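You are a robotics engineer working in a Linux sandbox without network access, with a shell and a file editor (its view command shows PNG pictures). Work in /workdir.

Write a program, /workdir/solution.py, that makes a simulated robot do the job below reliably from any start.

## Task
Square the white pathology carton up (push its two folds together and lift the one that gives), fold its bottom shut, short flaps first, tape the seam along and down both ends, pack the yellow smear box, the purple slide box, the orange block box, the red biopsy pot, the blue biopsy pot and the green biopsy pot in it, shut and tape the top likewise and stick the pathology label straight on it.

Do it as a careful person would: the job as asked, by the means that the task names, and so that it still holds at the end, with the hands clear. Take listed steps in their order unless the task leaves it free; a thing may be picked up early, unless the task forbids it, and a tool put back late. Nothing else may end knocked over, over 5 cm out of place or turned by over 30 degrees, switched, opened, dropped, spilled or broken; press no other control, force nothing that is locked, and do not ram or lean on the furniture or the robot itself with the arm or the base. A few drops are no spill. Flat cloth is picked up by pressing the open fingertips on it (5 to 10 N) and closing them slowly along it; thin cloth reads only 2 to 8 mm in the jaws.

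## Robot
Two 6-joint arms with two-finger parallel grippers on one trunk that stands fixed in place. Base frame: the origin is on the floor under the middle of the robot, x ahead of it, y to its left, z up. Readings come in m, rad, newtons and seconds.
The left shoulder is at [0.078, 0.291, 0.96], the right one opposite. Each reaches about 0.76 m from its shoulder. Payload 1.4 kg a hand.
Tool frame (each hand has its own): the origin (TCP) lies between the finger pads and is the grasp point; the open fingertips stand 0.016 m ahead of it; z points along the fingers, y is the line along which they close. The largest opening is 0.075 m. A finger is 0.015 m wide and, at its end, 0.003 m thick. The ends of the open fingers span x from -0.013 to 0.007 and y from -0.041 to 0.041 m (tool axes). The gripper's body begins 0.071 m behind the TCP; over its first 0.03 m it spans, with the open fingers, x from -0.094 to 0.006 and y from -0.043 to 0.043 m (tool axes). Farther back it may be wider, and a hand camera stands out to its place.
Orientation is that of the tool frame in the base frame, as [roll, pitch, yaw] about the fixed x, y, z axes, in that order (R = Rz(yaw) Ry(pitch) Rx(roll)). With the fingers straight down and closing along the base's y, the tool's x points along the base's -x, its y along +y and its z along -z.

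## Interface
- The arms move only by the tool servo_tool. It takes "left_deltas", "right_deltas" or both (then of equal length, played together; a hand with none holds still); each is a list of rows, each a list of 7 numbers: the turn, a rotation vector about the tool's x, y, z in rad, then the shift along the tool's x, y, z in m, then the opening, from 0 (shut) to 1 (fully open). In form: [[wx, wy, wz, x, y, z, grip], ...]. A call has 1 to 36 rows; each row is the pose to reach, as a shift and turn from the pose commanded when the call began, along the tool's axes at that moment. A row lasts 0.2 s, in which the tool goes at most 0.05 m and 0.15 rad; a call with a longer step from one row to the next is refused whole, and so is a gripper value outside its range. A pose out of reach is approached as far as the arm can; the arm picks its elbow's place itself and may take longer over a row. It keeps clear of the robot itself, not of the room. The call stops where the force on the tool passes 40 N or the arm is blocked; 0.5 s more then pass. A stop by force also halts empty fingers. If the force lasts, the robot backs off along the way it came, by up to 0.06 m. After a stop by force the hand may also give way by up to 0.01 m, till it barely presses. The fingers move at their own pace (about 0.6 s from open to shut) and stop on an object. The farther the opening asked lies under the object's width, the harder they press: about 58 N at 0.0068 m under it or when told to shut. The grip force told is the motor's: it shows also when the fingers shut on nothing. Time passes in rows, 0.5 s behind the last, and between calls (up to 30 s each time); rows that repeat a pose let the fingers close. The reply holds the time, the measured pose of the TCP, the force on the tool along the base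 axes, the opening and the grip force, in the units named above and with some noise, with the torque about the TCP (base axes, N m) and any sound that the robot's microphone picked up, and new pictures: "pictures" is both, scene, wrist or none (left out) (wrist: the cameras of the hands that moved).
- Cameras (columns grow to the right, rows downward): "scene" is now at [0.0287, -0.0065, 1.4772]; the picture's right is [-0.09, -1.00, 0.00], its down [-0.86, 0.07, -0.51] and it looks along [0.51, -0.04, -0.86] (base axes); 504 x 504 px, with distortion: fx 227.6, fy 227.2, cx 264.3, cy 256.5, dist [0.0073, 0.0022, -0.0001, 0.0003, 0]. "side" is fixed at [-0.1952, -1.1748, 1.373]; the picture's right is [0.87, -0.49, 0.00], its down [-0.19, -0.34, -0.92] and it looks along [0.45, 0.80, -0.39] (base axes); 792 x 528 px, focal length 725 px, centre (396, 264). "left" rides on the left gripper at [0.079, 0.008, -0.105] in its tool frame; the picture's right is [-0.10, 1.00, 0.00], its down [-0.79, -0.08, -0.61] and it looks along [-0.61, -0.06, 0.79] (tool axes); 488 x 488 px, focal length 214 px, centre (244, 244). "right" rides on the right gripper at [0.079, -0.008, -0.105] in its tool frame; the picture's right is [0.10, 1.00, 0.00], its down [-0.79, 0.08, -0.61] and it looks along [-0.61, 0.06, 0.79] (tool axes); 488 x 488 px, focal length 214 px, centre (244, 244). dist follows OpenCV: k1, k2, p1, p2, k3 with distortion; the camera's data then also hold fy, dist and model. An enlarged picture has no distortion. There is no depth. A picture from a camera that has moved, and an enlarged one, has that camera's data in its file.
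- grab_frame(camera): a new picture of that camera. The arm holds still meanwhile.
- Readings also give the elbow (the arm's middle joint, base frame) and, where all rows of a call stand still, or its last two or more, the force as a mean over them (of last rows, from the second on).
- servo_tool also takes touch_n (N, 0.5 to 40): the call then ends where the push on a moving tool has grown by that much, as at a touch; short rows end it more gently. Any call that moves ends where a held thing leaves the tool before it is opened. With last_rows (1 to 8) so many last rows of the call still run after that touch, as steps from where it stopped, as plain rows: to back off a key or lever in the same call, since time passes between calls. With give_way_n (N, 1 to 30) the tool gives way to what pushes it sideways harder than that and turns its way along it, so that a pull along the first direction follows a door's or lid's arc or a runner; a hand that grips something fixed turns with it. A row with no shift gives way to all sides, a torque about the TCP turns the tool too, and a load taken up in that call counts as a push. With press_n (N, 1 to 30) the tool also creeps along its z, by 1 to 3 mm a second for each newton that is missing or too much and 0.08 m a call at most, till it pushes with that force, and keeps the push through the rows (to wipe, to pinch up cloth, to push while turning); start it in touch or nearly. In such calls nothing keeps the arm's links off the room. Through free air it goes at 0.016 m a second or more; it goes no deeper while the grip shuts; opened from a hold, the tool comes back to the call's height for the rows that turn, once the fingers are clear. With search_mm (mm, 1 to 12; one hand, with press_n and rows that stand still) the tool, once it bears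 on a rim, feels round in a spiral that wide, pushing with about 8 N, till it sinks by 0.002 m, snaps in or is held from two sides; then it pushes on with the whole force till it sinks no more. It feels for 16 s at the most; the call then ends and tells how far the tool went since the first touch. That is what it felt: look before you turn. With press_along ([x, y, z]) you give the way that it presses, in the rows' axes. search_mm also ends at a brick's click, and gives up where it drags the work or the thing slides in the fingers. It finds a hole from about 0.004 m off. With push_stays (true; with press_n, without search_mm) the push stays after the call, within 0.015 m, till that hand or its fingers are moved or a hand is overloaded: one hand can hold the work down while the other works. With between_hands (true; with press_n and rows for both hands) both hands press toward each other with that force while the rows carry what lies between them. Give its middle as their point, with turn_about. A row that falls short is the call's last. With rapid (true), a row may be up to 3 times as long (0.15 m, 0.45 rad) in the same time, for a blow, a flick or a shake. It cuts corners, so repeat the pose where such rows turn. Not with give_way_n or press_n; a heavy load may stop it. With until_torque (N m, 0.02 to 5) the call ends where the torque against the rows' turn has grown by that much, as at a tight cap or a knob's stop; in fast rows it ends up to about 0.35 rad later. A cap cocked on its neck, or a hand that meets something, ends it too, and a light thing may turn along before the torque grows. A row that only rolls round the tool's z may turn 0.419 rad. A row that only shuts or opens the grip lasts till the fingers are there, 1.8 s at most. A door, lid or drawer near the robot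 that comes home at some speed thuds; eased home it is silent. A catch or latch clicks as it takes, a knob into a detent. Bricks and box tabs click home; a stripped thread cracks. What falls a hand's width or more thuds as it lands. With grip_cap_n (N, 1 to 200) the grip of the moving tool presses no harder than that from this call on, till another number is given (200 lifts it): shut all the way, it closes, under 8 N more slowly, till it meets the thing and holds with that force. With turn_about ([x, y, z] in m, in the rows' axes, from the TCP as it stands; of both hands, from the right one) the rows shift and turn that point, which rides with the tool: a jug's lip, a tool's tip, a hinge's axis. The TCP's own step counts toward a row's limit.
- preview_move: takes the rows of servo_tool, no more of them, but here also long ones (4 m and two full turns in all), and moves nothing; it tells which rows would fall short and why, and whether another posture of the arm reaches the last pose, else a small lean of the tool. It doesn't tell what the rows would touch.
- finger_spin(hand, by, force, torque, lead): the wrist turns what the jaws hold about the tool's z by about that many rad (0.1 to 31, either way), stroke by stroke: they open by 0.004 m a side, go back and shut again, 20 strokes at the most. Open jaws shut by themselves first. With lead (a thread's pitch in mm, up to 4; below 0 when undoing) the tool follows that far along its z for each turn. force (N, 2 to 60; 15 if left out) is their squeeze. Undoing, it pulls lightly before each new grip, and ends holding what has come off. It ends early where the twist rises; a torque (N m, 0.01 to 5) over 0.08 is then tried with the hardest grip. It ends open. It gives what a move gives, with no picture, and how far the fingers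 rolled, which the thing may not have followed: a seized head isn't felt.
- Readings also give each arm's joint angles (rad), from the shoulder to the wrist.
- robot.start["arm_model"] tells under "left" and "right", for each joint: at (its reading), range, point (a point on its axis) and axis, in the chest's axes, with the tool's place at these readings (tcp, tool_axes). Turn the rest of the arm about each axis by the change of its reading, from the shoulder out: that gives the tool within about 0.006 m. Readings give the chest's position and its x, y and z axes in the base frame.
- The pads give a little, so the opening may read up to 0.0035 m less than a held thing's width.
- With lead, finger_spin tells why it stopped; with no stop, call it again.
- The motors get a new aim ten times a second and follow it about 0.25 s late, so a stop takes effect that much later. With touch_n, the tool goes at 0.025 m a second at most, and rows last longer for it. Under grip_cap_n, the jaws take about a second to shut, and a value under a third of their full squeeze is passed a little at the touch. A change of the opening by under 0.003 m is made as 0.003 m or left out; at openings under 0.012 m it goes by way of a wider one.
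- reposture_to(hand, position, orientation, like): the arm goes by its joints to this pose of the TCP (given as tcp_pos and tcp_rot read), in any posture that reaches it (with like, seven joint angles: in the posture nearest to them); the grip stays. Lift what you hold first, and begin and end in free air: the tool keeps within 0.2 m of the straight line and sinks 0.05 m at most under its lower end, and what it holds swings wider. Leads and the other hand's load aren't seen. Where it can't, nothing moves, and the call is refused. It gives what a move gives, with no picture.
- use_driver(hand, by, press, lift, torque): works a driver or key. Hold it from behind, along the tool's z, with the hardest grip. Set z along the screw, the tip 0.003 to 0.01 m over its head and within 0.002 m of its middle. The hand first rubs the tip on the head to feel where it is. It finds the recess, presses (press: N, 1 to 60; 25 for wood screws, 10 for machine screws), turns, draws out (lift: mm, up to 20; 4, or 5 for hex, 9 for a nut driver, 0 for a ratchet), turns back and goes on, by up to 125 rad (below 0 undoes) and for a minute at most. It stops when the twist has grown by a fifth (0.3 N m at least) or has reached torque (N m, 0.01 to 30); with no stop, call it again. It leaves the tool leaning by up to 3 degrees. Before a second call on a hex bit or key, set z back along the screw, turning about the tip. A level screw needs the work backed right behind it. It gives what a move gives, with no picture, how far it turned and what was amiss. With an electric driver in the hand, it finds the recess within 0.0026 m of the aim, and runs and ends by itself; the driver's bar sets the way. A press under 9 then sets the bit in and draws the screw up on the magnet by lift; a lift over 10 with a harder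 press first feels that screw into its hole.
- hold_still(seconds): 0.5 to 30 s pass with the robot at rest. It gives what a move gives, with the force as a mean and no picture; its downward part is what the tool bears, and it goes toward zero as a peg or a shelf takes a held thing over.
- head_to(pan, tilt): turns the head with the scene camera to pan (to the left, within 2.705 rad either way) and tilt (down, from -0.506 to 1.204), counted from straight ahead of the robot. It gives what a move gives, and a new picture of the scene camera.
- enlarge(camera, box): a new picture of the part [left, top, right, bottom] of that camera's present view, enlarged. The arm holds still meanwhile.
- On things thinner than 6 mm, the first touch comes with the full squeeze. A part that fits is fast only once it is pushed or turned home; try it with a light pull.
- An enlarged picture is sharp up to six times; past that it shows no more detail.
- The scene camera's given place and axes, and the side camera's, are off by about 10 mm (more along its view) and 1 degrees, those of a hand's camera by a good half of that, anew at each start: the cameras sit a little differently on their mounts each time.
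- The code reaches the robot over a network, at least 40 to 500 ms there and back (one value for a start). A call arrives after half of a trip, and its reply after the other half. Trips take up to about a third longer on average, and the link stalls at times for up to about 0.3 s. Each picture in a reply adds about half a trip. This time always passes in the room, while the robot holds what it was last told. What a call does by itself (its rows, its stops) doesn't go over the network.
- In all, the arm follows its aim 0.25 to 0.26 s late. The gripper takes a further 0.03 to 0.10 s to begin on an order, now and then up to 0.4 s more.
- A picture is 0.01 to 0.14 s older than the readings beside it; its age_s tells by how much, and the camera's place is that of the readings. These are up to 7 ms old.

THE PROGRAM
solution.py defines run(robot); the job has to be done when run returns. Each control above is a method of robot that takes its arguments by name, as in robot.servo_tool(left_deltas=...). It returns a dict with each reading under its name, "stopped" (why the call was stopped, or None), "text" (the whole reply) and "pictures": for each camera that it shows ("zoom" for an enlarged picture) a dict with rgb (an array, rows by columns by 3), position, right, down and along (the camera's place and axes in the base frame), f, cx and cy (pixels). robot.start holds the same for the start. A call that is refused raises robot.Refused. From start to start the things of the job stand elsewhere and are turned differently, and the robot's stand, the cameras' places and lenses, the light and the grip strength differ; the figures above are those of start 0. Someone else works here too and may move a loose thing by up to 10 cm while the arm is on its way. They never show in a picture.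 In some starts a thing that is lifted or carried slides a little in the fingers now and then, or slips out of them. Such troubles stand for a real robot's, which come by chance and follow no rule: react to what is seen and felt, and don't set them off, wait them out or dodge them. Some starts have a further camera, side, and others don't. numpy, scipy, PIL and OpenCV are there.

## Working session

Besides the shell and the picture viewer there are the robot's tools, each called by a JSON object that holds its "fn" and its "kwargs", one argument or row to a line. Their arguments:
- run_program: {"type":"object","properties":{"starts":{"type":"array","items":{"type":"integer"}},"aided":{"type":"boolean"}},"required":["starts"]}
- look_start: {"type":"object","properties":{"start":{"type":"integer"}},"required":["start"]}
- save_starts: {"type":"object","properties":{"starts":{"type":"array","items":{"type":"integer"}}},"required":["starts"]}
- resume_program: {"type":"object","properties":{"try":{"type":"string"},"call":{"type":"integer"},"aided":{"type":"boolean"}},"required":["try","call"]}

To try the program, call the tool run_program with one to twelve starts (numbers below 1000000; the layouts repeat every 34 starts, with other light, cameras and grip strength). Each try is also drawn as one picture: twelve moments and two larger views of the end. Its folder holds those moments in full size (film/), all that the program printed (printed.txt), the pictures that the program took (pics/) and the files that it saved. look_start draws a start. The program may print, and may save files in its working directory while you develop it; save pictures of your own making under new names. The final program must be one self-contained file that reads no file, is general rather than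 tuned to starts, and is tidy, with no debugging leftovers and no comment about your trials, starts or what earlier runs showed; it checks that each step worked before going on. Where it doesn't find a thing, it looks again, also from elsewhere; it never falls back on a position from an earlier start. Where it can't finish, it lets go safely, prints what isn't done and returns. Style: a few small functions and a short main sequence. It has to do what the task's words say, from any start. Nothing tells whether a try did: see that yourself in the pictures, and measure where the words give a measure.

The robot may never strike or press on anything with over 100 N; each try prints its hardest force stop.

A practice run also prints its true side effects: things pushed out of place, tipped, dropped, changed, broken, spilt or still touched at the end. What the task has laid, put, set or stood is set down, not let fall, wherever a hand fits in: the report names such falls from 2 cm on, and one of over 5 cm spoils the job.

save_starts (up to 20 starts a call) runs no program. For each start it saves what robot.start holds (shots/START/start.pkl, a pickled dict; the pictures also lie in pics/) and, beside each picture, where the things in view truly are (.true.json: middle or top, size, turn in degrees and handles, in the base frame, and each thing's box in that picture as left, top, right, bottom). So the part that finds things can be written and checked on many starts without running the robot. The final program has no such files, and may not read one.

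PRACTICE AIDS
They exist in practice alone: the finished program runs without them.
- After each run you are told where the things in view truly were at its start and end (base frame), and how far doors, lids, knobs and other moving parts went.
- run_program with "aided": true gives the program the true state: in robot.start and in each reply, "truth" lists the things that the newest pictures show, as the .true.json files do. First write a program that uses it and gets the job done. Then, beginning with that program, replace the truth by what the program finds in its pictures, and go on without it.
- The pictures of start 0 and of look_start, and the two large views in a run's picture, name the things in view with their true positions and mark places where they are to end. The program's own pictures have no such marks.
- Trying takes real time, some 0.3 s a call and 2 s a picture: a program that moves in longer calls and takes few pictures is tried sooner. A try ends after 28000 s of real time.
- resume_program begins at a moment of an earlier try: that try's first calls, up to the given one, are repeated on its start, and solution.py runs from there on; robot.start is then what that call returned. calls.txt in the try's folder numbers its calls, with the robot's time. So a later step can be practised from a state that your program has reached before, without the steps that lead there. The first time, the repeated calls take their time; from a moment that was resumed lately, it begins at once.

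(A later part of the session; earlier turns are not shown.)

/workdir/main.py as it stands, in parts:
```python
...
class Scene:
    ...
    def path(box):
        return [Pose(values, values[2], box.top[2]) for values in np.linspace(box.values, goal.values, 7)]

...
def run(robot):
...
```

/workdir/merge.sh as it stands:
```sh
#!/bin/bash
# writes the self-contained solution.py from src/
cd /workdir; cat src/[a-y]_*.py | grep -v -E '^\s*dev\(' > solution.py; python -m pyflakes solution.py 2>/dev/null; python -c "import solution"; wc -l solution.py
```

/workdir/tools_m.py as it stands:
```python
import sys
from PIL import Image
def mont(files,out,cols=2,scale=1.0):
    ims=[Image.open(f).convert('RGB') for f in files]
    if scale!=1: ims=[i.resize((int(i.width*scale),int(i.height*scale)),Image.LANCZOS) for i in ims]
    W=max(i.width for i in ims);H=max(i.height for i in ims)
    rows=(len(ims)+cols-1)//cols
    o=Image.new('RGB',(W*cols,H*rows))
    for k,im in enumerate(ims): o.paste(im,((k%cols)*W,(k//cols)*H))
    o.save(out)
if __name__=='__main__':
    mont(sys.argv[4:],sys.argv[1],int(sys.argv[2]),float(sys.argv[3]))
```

```bash
cd /workdir && cat runs/133_start1053/printed.txt; cat src/e_pack.py
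```

```text
pack has not worked: the purple slide box is out of reach.
pack has not worked: the fingers do not get down beside the purple slide box.
pack has not worked: the fingers do not get down beside the purple slide box.
pack has not worked: the purple slide box is out of reach.
Done.


# ---------------------------------------------------------------- the contents

PAD = np.array([-0.005, 0, 0.004])
# For each thing: its place in the carton (u, v), the hand's pitch and tilt there, and how far ahead of its middle it is held.
# The orange box goes right against the end wall, to clear the yellow one.
BERTHS = {'yellow smear box': (0.034, -0.025, 11, 13, 0.029), 'purple slide box': (-0.034, -0.025, 11, -13, 0.029),
          'orange block box': (0.032, -0.077, 38, 13, -0.007), 'red biopsy pot': (-0.033, -0.072, 37, -12, 0),
          'blue biopsy pot': (0.033, -0.071, 36, 12, 0), 'green biopsy pot': (-0.033, -0.071, 36, -12, 0)}


def item_grasp(bot, scene, item, name):
    """The left hand's pose and opening on a thing, with room round the hand and as near as can be to the pitch that it will have
    in the carton. A hand that has to tilt far to reach a box takes it in the middle."""
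    (length, width, _), (*_, pitch, _, ahead) = scene.sizes[name], BERTHS[name]
    angles, tilts = (np.arange(0, 360, 20), [0]) if length == width else ([0, 180], [-24, -15, -6, 0, 6, 15, 24])
    ways = grid(angles, np.unique(np.minimum(np.array([-20, -10, 0, 10, 20, 27, 34]), 57 - pitch)), tilts)
    costs = (ways[:, 1] ** 2 + 3 * ways[:, 2] ** 2) / 30000 + 0.03 * (np.abs(ways[:, 2]) > 6)
    best = -0.2, None
    for (angle, more, tilt), cost in zip(ways[costs.argsort()], np.sort(costs)):
        way = Pose(item.top, angle + item.angle * (length > width), item.top[2])
        p, R = way.at(ahead * (abs(tilt) <= 6), 0, -0.004), lean(way.U, way.V, pitch + more, tilt)
        if 0.015 - cost > best[0]:
            best = max(best, (bot.leeway('left', [(p, R), (p + 0.06 * Z, R)], (width + 0.016) / 0.075, [name]) - cost, p, R), key=lambda grasp: grasp[0])
    if best[1] is None:
        raise Trouble(f'the {name} is out of reach')
    dev('more', name, best)
    room = bot.clearance('left', bot.arm['left'].posture(*best[1:]), (width + 0.022) / 0.075, ('table', name))
    return *best[1:], (width + np.clip(0.011 + room, 0.011, 0.022)) / 0.075


def close_on(bot, name):
    """Lower the open left hand from above a thing, and grip it gently."""
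    arm = bot.arm['left']
    bot.go('left', arm.goal - 0.05 * Z, speed=0.05)
    dev('say', 'down', (arm.at - arm.goal) * 1000, arm.grip * 75)
    if arm.at[2] > arm.goal[2] + 0.012:
        raise Trouble(f'the fingers do not get down beside the {name}')
    bot.settle('left')
    bot.go('left', grip=0, rest=7, grip_cap_n=10)
    dev('peek', 'gripped', arm.at, 0.3)


def lift_item(bot, name, middle, axes, size):
    arm = bot.arm['left']
    corners = middle + grid(*[[0.012 - s / 2, s / 2 - 0.012] for s in size[:2]], [0.012 - size[2] / 2]) @ axes.T
    arm.take(0.4, NO_PUSH, np.column_stack([(corners - arm.p) @ arm.R, [0.013] * 4]))
    bot.things.pop(name, None)
    if arm.holds(size[1]):
        bot.go('left', arm.goal + 0.06 * Z, speed=0.05)
    if not arm.holds(size[1]):
        raise Trouble(f'the {name} is not in the hand')


def set_right(bot, scene, name, middle, axes):
    """Grip a thing that lies askew, tip it level or as nearly so as the hand can, and set it down on a free place of the tray."""
    arm, size = bot.arm['left'], scene.sizes[name]
    grip, p = (size[1] + 0.018) / 0.075, np.r_[middle[:2], max(middle[2], TRAY + 0.02)]

    def room(p, R):
        postures = [arm.posture(p + up * Z, R) for up in (0, 0.06)]
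        return -1 if any(q is None for q in postures) else min(0.006, bot.clearance('left', np.array(postures), grip, [name]).min())

    def grasp(side, pitch):
        ahead = unit(np.cross(side, Z))
        R = turn(-np.radians(pitch) * side) @ np.column_stack([-ahead, side, np.cross(side, ahead)])
        slope = np.degrees(np.arctan2(axes[:, 2] @ ahead, axes[:, 2] @ np.cross(ahead, side)))
        after = np.clip(pitch + slope, -35, 55)
        return room(p, R) - abs(pitch + slope - after) / 3000 - (abs(pitch - 15) + abs(after - 15)) / 30000, R, after

    def stand(place):
        R1 = lean(place.U, place.V, after)
        centre = place.raised(TRAY + np.abs(R1 @ R.T @ axes)[2] @ size / 2).top
        p1, others = centre + R1 @ R.T @ (p - middle), [distance(centre, bot.things[other]) for other in (*ITEMS, 'carton') if other in bot.things]
        return room(p1, R1) + 0.3 * min(0.06, *others) - np.linalg.norm(p1 - p) / 100 - np.linalg.norm(turn_of(R1 @ R.T)) / 1000, p1, R1, place

    merit, R, after = max((grasp(way * axes[:, 1], pitch) for way in (1, -1) for pitch in range(-35, 56, 10)), key=lambda option: option[0])
    dev('say', 'right', merit, np.degrees(np.arccos(-R[2, 2])), after)
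    if merit < -0.5:
        raise NoWay(f'the {name} is out of reach')
    bot.things[name] = middle, axes, np.array(size) / 2
    bot.travel('left', p + 0.05 * Z, R, grip)
    bot.settle('left', tries=3)
    close_on(bot, name)
    lift_item(bot, name, middle, axes, size)
    with arm.bare():
        _, *pose, place = max((stand(spot.moved(0, 0, 0, a)) for spot in scene.stands for a in range(0, 360, 30 if size[0] == size[1] else 180)),
                              key=lambda option: option[0])
    put_down(bot, 'left', pose[0] - pose[1] @ PAD, pose[1], grip)
    scene.expect_item(name, place.raised(TRAY + size[2]))


def recover_item(bot, scene, name):
    """Find a thing that is not as it was last seen, and set it right if it has fallen askew. A box may stay on its side."""
    length, width, height = ITEMS[name][1]
    for _ in range(4):
        bot.arm['left'].tip = PAD
        middle, axes = scene.sight_item(name)
        along, side, up = axes.T
        if length == width:
            size, axes = (length, width, height), frame(up, Z)
        else:
            size, up = ((length, height, width), side) if abs(side[2]) > abs(up[2]) + 0.2 else ((length, width, height), up)
            axes = frame(up * np.sign(up[2]), along)
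        scene.sizes[name] = size
        if axes[2, 2] > cosd(19):
            return scene.expect_item(name, Pose(middle, bearing(along) * (length > width), middle[2] + size[2] / 2))
        set_right(bot, scene, name, middle, axes)
    raise Trouble(f'the {name} cannot be set right')


def grip_item(bot, scene, name):
    def over(item):
        p, R, grip = item_grasp(bot, scene, item, name)
        return {'left': (p + 0.05 * Z, R, grip)}

    bot.arm['left'].tip = PAD
    item = approach(bot, lambda: recover_item(bot, scene, name), over, lambda: scene.item_close_up(name), scene.items[name])
    close_on(bot, name)
    return item


def swivel_item(bot, scene, name, item):
    """Turn the gripped box where it lies, until its length points more to the arm's base."""
    arm = bot.arm['left']
    swing = np.clip(wrap(bearing(item.top - arm.chain.points[0]) - item.angle, 180), -30, 30)
    scene.expect_item(name, Pose(scene.items[name].top, item.angle + swing, scene.items[name].top[2]))
    bot.go('left', arm.goal + 0.002 * Z, yawed(swing) @ arm.R, spin=0.3)
    bot.release('left', (scene.sizes[name][1] + 0.016) / 0.075)
    bot.go('left', arm.goal + 0.06 * Z, speed=0.08)


def take_item(bot, scene, name):
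    item = grip_item(bot, scene, name)
    for _ in range(2):
        if abs(bot.arm['left'].R[2, 1]) > sind(10):
            swivel_item(bot, scene, name, item)
            item = grip_item(bot, scene, name)
    lift_item(bot, name, *item_block(item, scene.sizes[name])[:2], scene.sizes[name])


def put_item(bot, scene, name):
    """Lower the held thing down the middle of the carton, lean it toward its place, above its neighbours, and set it down."""
    arm, (_, width, height), (u, v, pitch, tilt, ahead) = bot.arm['left'], scene.sizes[name], BERTHS[name]
    low = (height - 0.004) * cosd(tilt) + width / 2 * sind(abs(tilt))

    def way_down(box):
        middle = [(0, -0.052, 0.1, 33, 0), (0.6 * u, -0.04, 0.056, 27, 0.7 * tilt)] if ahead > 0 else \
            [(0, -0.071, 0.11, pitch + 6, 0), (0.9 * u, -0.071, 0.09, pitch + 6, tilt), (u, v, low + 0.012, pitch + 1, tilt)]
        steps = [(0, -0.065, 0.24, 38, 0), (0, -0.065, 0.15, 38, 0), *middle, (u, v, low, pitch, tilt)]
        return [(box.at(u, v, z - 0.096), lean(-box.V, box.U, pitch, tilt), None) for u, v, z, pitch, tilt in steps]

    way = way_down(approach(bot, scene.find_box, lambda box: {'left': way_down(box)[0]}, scene.box_close_up))
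    for part in (way[1:3], *([pose] for pose in way[3:-1])):
        bot.move({'left': part}, speed=0.055, spin=0.35)
        bot.settle('left', within=0.003, tries=1)
    bot.move({'left': way[-1:]}, speed=0.04, spin=0.3)
    dev('peek', 'low', arm.at, 0.3, 'left')
    if not arm.holds(width):
        raise Trouble(f'the {name} has slipped out of the hand')
    arm.drop()
    bot.release('left', (width + 0.009) / 0.075)
    bot.move({'left': [(arm.goal - 0.02 * arm.R[:, 2],), way[2], *way[1::-1]]}, speed=0.1)


def lies_inside(bot, scene, name):
    """Look down into the carton for a thing; one of nearly the tape's colour has to show more plainly."""
    box, arm = scene.find_box(), bot.arm['left']
    arm.tip = PAD
    poses = [(box.at(0, 0.035 + 0.003 * pitch, 0.115), lean(-box.V, box.U, pitch)) for pitch in (0, 8, 16, 24)]
    bot.travel('left', *next((pose for pose in poses if arm.reaches(pose)), poses[-1]), 1)
    view, floor = scene.hand_view('left'), box.spread(grid(np.linspace(-0.069, 0.069, 47), np.linspace(-0.108, 0.108, 73), [-0.085, -0.065]))
    count = hued(view.sample(view.rgb, view.project(floor[view.shows(floor)])), ITEMS[name][0], 11, 0.4).sum()
    dev('inside', view, floor, count)
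    return count > (130 if abs(ITEMS[name][0] - TAPE_HUE) < 12 else 9)


def pack(bot, scene, name):
    bot.park('right')
    if not (bot.tries and lies_inside(bot, scene, name)):
        take_item(bot, scene, name)
        put_item(bot, scene, name)
        if not lies_inside(bot, scene, name):
            raise Trouble(f'the {name} is not in the carton')


def swap_ends(bot, scene):
    """The hand reaches only the middle and one end of the carton's floor, so the carton is turned until its ends change places."""
    if not bot.tries or scene.shows_packed_end(-1):
        shift_box(bot, scene, FOLDING.moved(0.02, 0, 0, 85), 0.05)
        scene.expect_box(scene.box.moved(0, 0, 0, -180))
    shift_box(bot, scene, FOLDING.moved(0, 0, 0, -8))
    bot.park()
    if scene.shows_packed_end(-1):
        raise Trouble('the carton has not turned round')
```

```bash
cd /workdir && cat src/y_job.py && cat around.py pick.py | head -50; ls runs/133_start1053/pics/*.png | wc -l; ls runs/133_start1053/pics/ | grep png | sort -n | tr '\n' ' '
```

```text
# ---------------------------------------------------------------- the job

def survey(bot, scene):
    bot.park()
    scene.calibrate()
    scene.survey()


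def calibrate(bot, scene, h):
    scene.calibrate_hand(h)


TRIES = 8
MISHAPS = Trouble, ValueError, IndexError, cv2.error
CONTENTS = [(pack, name) for name in ITEMS]
JOB = {'finding the things': [(survey,), (calibrate, 'left'), (calibrate, 'right')],
       'squaring the carton up': [(square_up,), (stand_up, UPTURNED)],
       'shutting and taping the bottom': [(fold_short_flaps,), (turn_gun,), (fold_long_flaps,), (tape,)],
       'packing': [(tip_over,), (stand_up, UPRIGHT), *CONTENTS[:4], (swap_ends,), *CONTENTS[4:]],
       'shutting and taping the top': [(fold_short_flaps,), (fold_long_flaps,), (tape,), (turn_box,), (return_gun,)],
       'labelling': [(stick_label,), (rub_label,)]}


def persist(bot, scene, step, *details):
    """Do a step; when it does not work, withdraw and begin it again."""
    for attempt in range(TRIES):
        bot.tries = attempt
        try:
            return step(bot, scene, *details)
        except MISHAPS as trouble:
            print(f'{step.__name__} has not worked: {trouble}.')
            dev('retry', trouble)
            with contextlib.suppress(*MISHAPS):
                withdraw(bot)
            if attempt == TRIES - 1:
                raise


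def run(robot):
    bot = Bot(robot)
    scene = Scene(bot)
    for k, steps in enumerate(JOB.values()):
        try:
            for step in steps:
                persist(bot, scene, *step)
        except MISHAPS as trouble:
            print(f'Stopped: {trouble}. Not done:', ', '.join(list(JOB)[k:]))
            return
    print('Done.')
"""contact sheet of the zooms of a run between two picture numbers"""
import sys,glob,os
from PIL import Image, ImageDraw
num=lambda f:int(os.path.basename(f).split('_')[0])
items=[]
for spec in sys.argv[2:]:
    run,a,b=spec.split(':')
    d=glob.glob(f'runs/{run.split("_")[0]}_start{run.split("_")[1]}')[0]
    items+=[(d[-4:],f) for f in sorted(glob.glob(d+'/pics/*.png'),key=num) if int(a)<=num(f)<=int(b) and 'scene' not in f]
s=int(sys.argv[1]); cols=1500//s
o=Image.new('RGB',(s*cols,s*((len(items)+cols-1)//cols)))
for k,(n,f) in enumerate(items):
    im=Image.open(f).convert('RGB').resize((s,s),Image.LANCZOS); ImageDraw.Draw(im).text((4,4),n+' '+str(num(f)),fill=(255,0,0))
    o.paste(im,(k%cols*s,k//cols*s))
o.save('/tmp/m.png'); print(len(items),o.size)
"""contact sheet: size run:n,n,n ..."""
import sys,glob,os
from PIL import Image, ImageDraw
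num=lambda f:int(os.path.basename(f).split('_')[0])
items=[]
for spec in sys.argv[2:]:
    run,ns=spec.split(':')
    d=glob.glob(f'runs/{run.split("_")[0]}_start{run.split("_")[1]}')[0]
    items+=[(d[-4:],f) for n in ns.split(',') for f in glob.glob(d+f'/pics/{int(n):03d}_*.png')]
s=int(sys.argv[1]); cols=min(1500//s,len(items))
o=Image.new('RGB',(s*cols,s*((len(items)+cols-1)//cols)))
for k,(n,f) in enumerate(items):
    im=Image.open(f).convert('RGB')
    if os.environ.get('CROP'): im=im.crop(eval(os.environ['CROP']))
    im=im.resize((s,s),Image.LANCZOS); ImageDraw.Draw(im).text((4,4),n+' '+str(num(f)),fill=(255,0,0))
    o.paste(im,(k%cols*s,k//cols*s))
o.save('/tmp/m.png'); print(len(items),o.size)
385
000_left.png 000_right.png 000_scene.png 000_side.png 004_scene.png 005_zoom.png 006_scene.png 007_zoom.png 008_scene.png 009_zoom.png 010_scene.png 011_zoom.png 012_scene.png 013_zoom.png 014_scene.png 015_zoom.png 016_scene.png 017_zoom.png 018_scene.png 019_zoom.png 020_scene.png 021_zoom.png 022_scene.png 023_zoom.png 024_scene.png 025_zoom.png 026_scene.png 027_zoom.png 028_scene.png 029_zoom.png 030_scene.png 031_zoom.png 032_scene.png 033_zoom.png 034_scene.png 035_zoom.png 036_scene.png 037_zoom.png 038_scene.png 039_zoom.png 040_scene.png 041_zoom.png 042_scene.png 043_zoom.png 044_scene.png 045_zoom.png 046_scene.png 047_zoom.png 048_scene.png 049_zoom.png 055_left.png 059_left.png 062_left.png 067_left.png 072_left.png 075_left.png 079_left.png 082_left.png 086_left.png 089_left.png 093_left.png 096_left.png 100_left.png 103_left.png 106_scene.png 107_zoom.png 112_right.png 115_right.png 119_right.png 122_right.png 125_right.png 129_right.png 132_right.png 136_right.png 139_right.png 142_right.png 146_right.png 149_right.png 153_right.png 156_right.png 160_scene.png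 161_zoom.png 162_scene.png 163_zoom.png 166_scene.png 167_zoom.png 177_scene.png 178_zoom.png 179_scene.png 180_zoom.png 183_scene.png 184_zoom.png 231_scene.png 232_zoom.png 233_scene.png 234_zoom.png 237_scene.png 238_zoom.png 253_scene.png 254_zoom.png 255_scene.png 256_zoom.png 257_scene.png 258_zoom.png 261_scene.png 262_zoom.png 273_scene.png 274_zoom.png 275_scene.png 276_zoom.png 280_scene.png 281_zoom.png 291_scene.png 292_zoom.png 293_scene.png 294_zoom.png 298_scene.png 299_zoom.png 307_scene.png 308_zoom.png 312_scene.png 313_zoom.png 326_scene.png 327_zoom.png 328_scene.png 329_zoom.png 331_right.png 349_scene.png 350_zoom.png 352_scene.png 353_zoom.png 356_scene.png 357_zoom.png 368_scene.png 369_zoom.png 370_scene.png 371_zoom.png 373_scene.png 374_zoom.png 398_scene.png 399_zoom.png 401_scene.png 402_zoom.png 418_scene.png 419_zoom.png 420_scene.png 421_zoom.png 422_scene.png 423_zoom.png 425_scene.png 426_zoom.png 435_scene.png 436_zoom.png 437_scene.png 438_zoom.png 441_right.png 450_scene.png 451_zoom.png 517_scene.png 518_zoom.png 519_scene.png 520_zoom.png 521_scene.png 522_zoom.png 526_scene.png 527_zoom.png 543_scene.png 544_zoom.png 545_scene.png 546_zoom.png 549_scene.png 550_zoom.png 565_scene.png 566_zoom.png 568_left.png 576_scene.png 577_zoom.png 580_left.png 592_scene.png 593_zoom.png 595_left.png 598_left.png 600_scene.png 601_zoom.png 605_left.png 608_left.png 611_left.png 614_left.png 617_left.png 621_left.png 624_scene.png 625_zoom.png 630_left.png 633_left.png 636_left.png 639_left.png 642_left.png 655_scene.png 656_zoom.png 659_left.png 661_left.png 664_scene.png 665_zoom.png 670_left.png 673_left.png 676_left.png 679_left.png 682_left.png 700_scene.png 701_zoom.png 704_left.png 706_left.png 709_scene.png 710_zoom.png 714_left.png 717_left.png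 720_left.png 723_left.png 726_left.png 745_scene.png 746_zoom.png 749_left.png 751_left.png 754_scene.png 755_zoom.png 759_left.png 762_left.png 765_left.png 768_left.png 771_left.png 784_scene.png 785_zoom.png 788_left.png 790_left.png 793_scene.png 794_zoom.png 798_left.png 801_left.png 804_left.png 807_left.png 810_left.png 822_scene.png 823_zoom.png 826_left.png 827_scene.png 828_zoom.png 830_left.png 842_scene.png 843_zoom.png 845_left.png 849_left.png 859_scene.png 860_zoom.png 864_left.png 879_scene.png 880_zoom.png 882_left.png 885_left.png 893_scene.png 894_zoom.png 896_left.png 910_scene.png 911_zoom.png 913_left.png 914_scene.png 915_zoom.png 918_scene.png 919_zoom.png 922_scene.png 923_zoom.png 933_scene.png 934_zoom.png 935_scene.png 936_zoom.png 938_scene.png 939_zoom.png 941_scene.png 942_zoom.png 953_scene.png 954_zoom.png 957_scene.png 958_zoom.png 959_scene.png 960_zoom.png 963_left.png 971_scene.png 972_zoom.png 974_left.png 988_scene.png 989_zoom.png 991_left.png 993_left.png 1000_scene.png 1001_zoom.png 1004_left.png 1018_scene.png 1019_zoom.png 1021_left.png 1022_scene.png 1023_zoom.png 1024_scene.png 1025_zoom.png 1030_scene.png 1031_zoom.png 1042_scene.png 1043_zoom.png 1044_scene.png 1045_zoom.png 1049_scene.png 1050_zoom.png 1062_scene.png 1063_zoom.png 1067_scene.png 1068_zoom.png 1081_scene.png 1082_zoom.png 1083_scene.png 1084_zoom.png 1085_scene.png 1086_zoom.png 1089_scene.png 1090_zoom.png 1101_scene.png 1102_zoom.png 1103_scene.png 1104_zoom.png 1106_scene.png 1107_zoom.png 1129_scene.png 1130_zoom.png 1132_scene.png 1133_zoom.png 1148_scene.png 1149_zoom.png 1150_scene.png 1151_zoom.png 1152_scene.png 1153_zoom.png 1155_scene.png 1156_zoom.png 1166_scene.png 1167_zoom.png 1168_scene.png 1169_zoom.png 1172_right.png 1182_scene.png 1183_zoom.png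 1243_scene.png 1244_zoom.png 1245_scene.png 1246_zoom.png 1247_scene.png 1248_zoom.png 1249_scene.png 1250_zoom.png 1254_scene.png 1255_zoom.png 1269_scene.png 1270_zoom.png 1271_scene.png 1272_zoom.png 1274_right.png 1290_scene.png 1291_zoom.png 1292_scene.png 1293_zoom.png 1295_right.png 1306_scene.png 1307_zoom.png 1310_scene.png 1311_zoom.png 1316_scene.png 1317_zoom.png 1335_scene.png 1336_zoom.png 1337_scene.png 1338_zoom.png 1341_scene.png 1342_zoom.png 1343_scene.png 1344_zoom.png 1359_scene.png 1360_zoom.png 1361_scene.png 1362_zoom.png 
```

```bash
cd /workdir && python pick.py 300 133_1053:566,568,595,598,601,625,656,659,661,665,701,704,706,710,746,749,751,755,785,788,790,794,823,826,830
```

```text
25 (1500, 1500)
```

View /tmp/m.png

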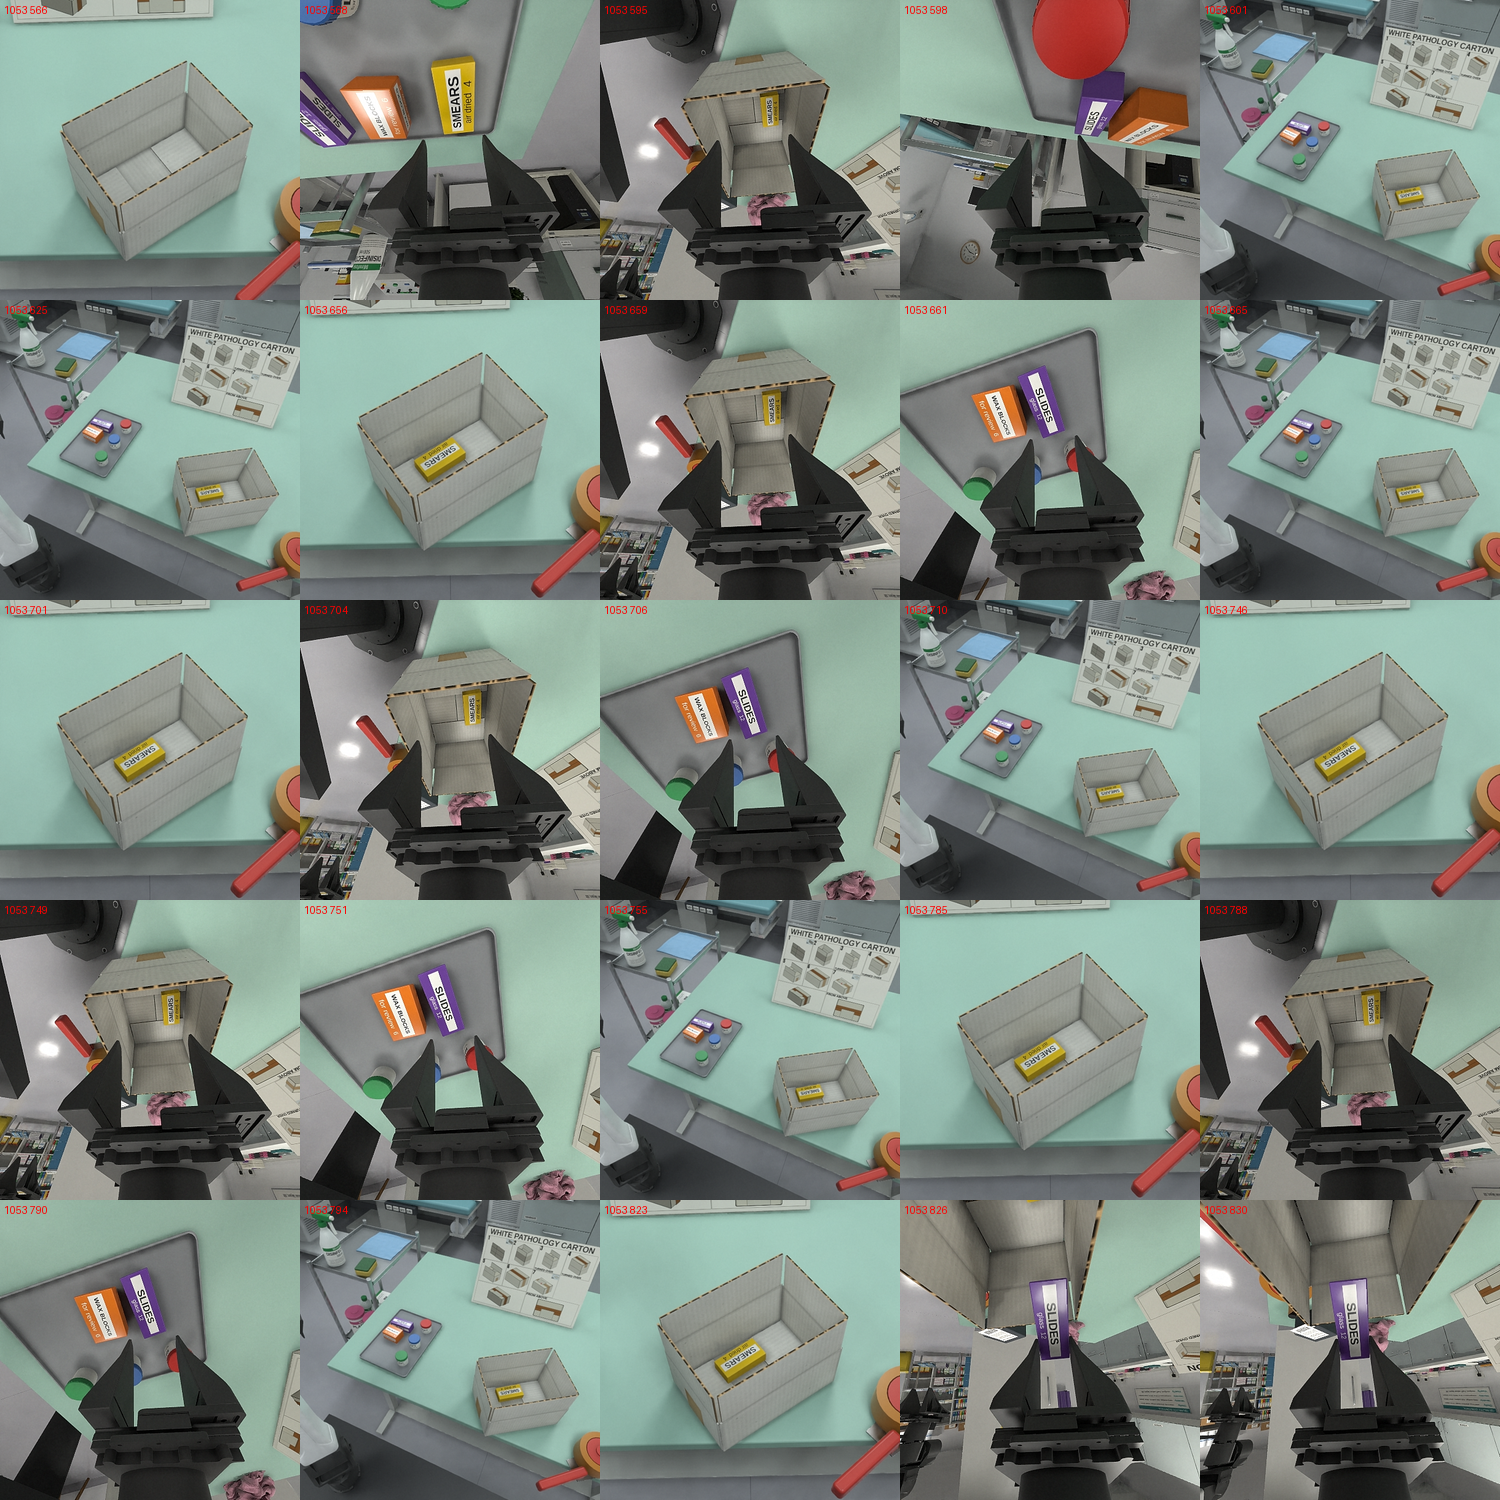

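```bash
cd /workdir && ./merge.sh && diff solution.py safe_133.py; python -c "import solution"; cp solution.py cand_134.py; rm -rf old_src24; cp -r src old_src24
```

```text
2319 solution.py
648c648
< def fit(shape, guess, spread, views, reaches=(10, 6, 4, 3), nudge=0):
---
> def fit(shape, guess, spread, views, reaches=(10, 6, 4, 3)):
650c650
<     values, spread = np.array(guess, float) + nudge, np.array(spread, float)
---
>     values, spread = np.array(guess, float), np.array(spread, float)
912,915c912,913
<         turns = np.linspace(-0.05, 0.05, 5)
<         fits = [fit(platform, np.zeros(6), [0.02] * 3 + [0.03] * 3, views, (24, 16, 10, 6, 3, 3), np.r_[0, 0, 0, a, b, 0]) for a in turns for b in turns]
<         self.mounts['scene'], seen, found = max(fits, key=lambda result: result[2].sum() / result[1].sum())
<         if found.sum() < 0.78 * seen.sum():
---
>         self.mounts['scene'], seen, found = fit(platform, np.zeros(6), [0.02] * 3 + [0.03] * 3, views, (24, 16, 10, 6, 3, 3))
>         if found.sum() < 0.5 * seen.sum():
```

```bash
cd /workdir && cat ends.py; python ends.py 133; python - <<'E'
import glob,os,subprocess
num=lambda f:int(os.path.basename(f).split('_')[0])
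fs=[max(glob.glob(d+'/pics/*_zoom.png'),key=num) for d in sorted(glob.glob('runs/133_start*'))]
subprocess.run(['python','tools_m.py','/tmp/m.png','4','0.75',*fs])
E
```

```text
import sys
from PIL import Image, ImageDraw
import glob,os,json,numpy as np
ds=sorted(glob.glob(f'runs/{sys.argv[1]}_start*'))
num=lambda f:int(os.path.basename(f).split('_')[0])
L=[];R=[]
for d in ds:
    fs=sorted(glob.glob(d+'/pics/*.png'),key=num)
    gaps=[k+1 for k in range(len(fs)-1) if num(fs[k+1])-num(fs[k])>50]
    for g in gaps: L.append((d[-4:],fs[g+3]))
    R+= [(d[-4:],f) for f in fs[gaps[-1]:] if 'right' in f][:1]
def sheet(items,out,cols,s,crop=None):
    o=Image.new('RGB',(s*cols,s*((len(items)+cols-1)//cols)))
    for k,(n,f) in enumerate(items):
        im=Image.open(f).convert('RGB')
        if crop: im=im.crop(crop)
        im=im.resize((s,s),Image.LANCZOS); ImageDraw.Draw(im).text((4,4),n+' '+os.path.basename(f),fill=(255,0,0))
        o.paste(im,(k%cols*s,k//cols*s))
    o.save(out)
sheet(L,'/tmp/L.png',6,250,(40,70,470,500)); sheet(R,'/tmp/R.png',4,360)Traceback (most recent call last):
  File "/workdir/ends.py", line 11, in <module>
    R+= [(d[-4:],f) for f in fs[gaps[-1]:] if 'right' in f][:1]
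                                ~~~~^^^^
IndexError: list index out of range
```

View /tmp/L.png

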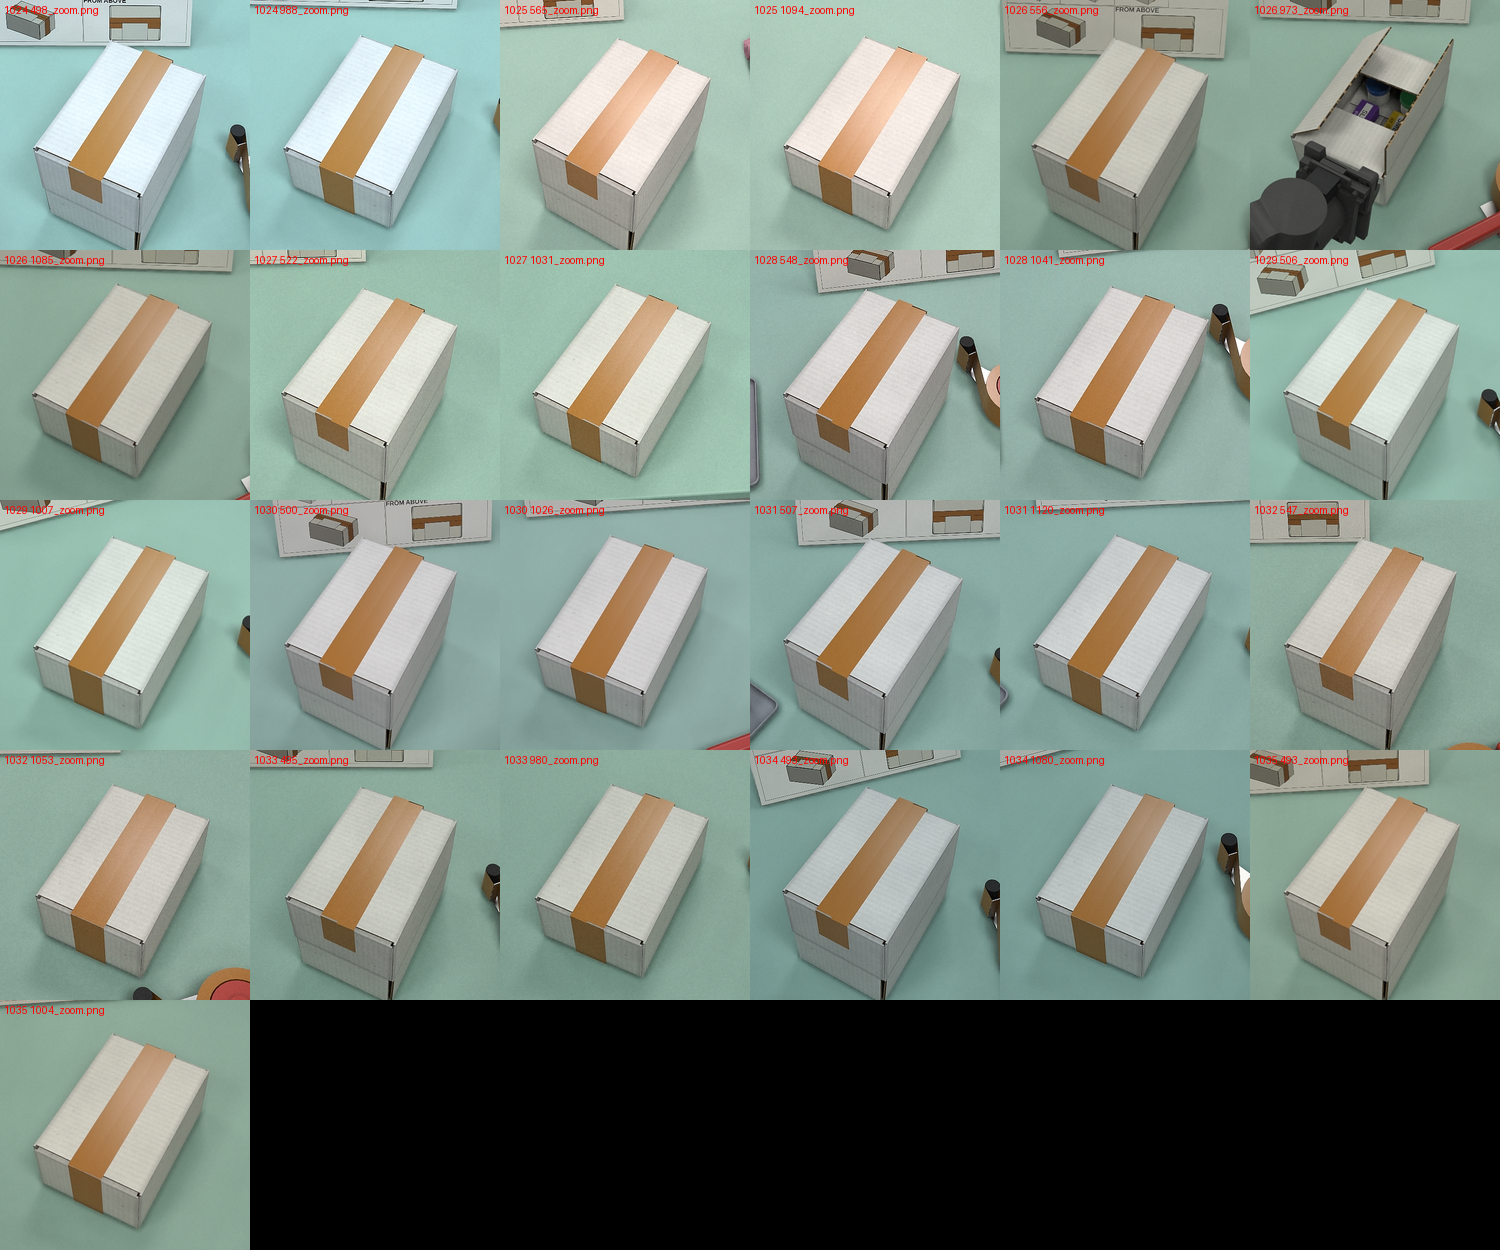

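View /tmp/m.png

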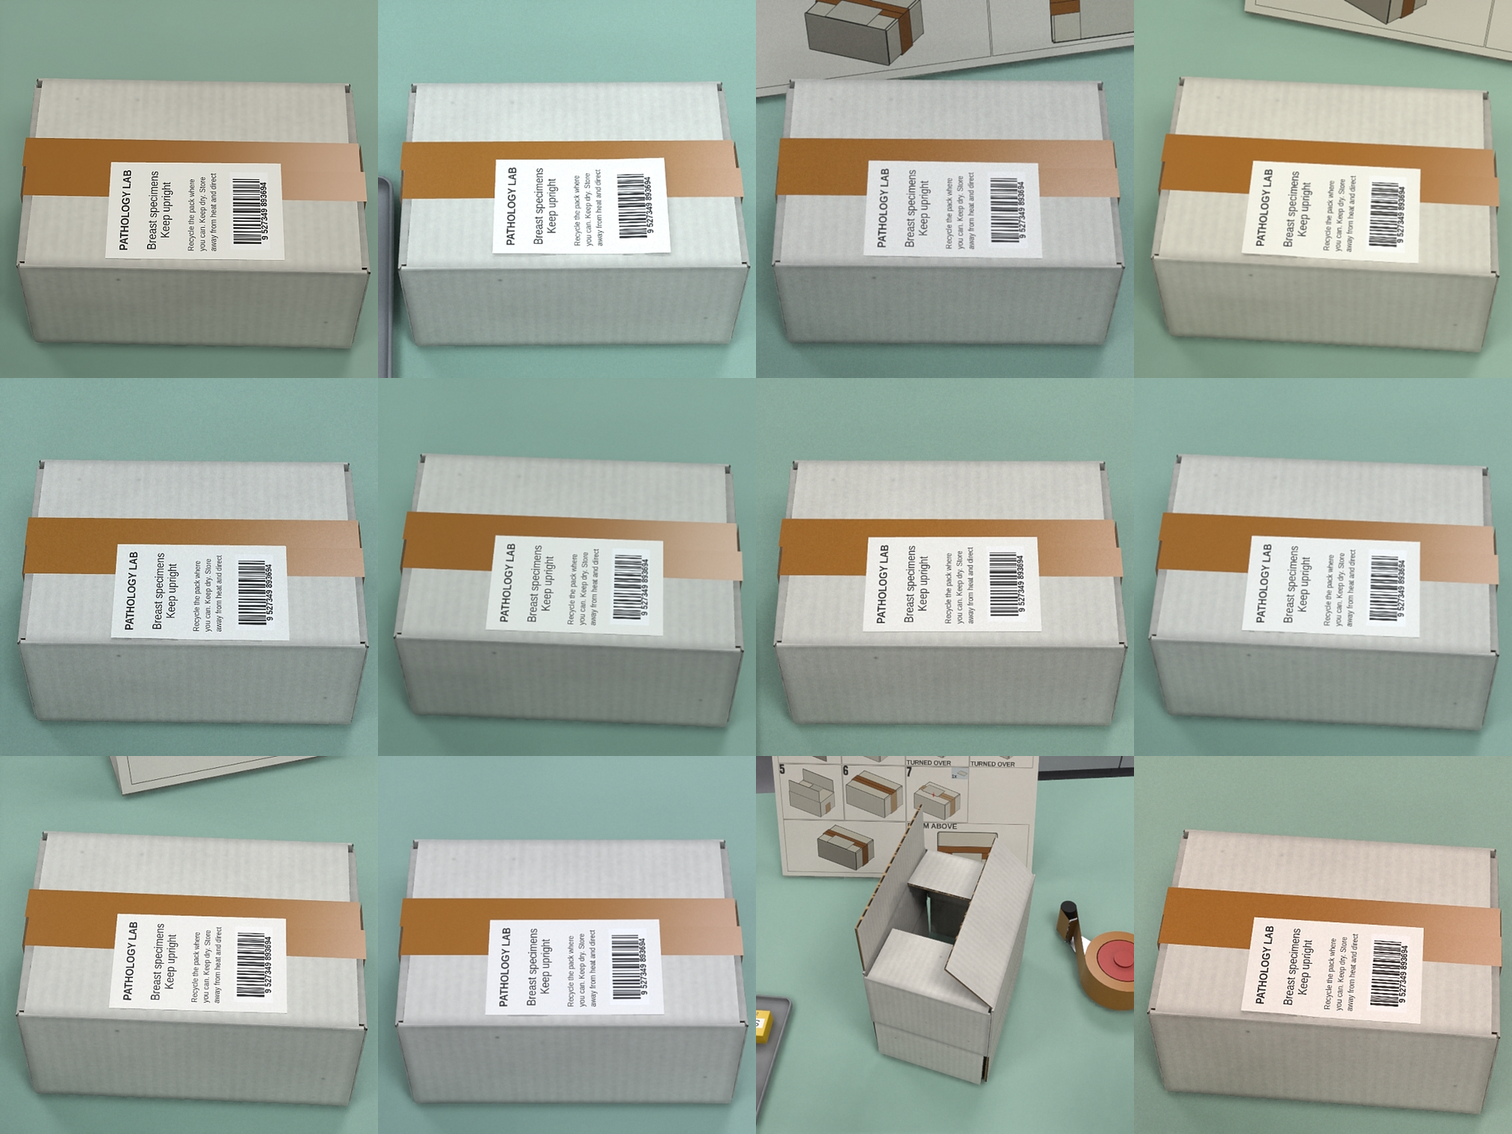

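```bash
cd /workdir && sed -i "s/^    R+= /    if gaps: R+= /" ends.py && python ends.py 133
```

```text
(no output)
```

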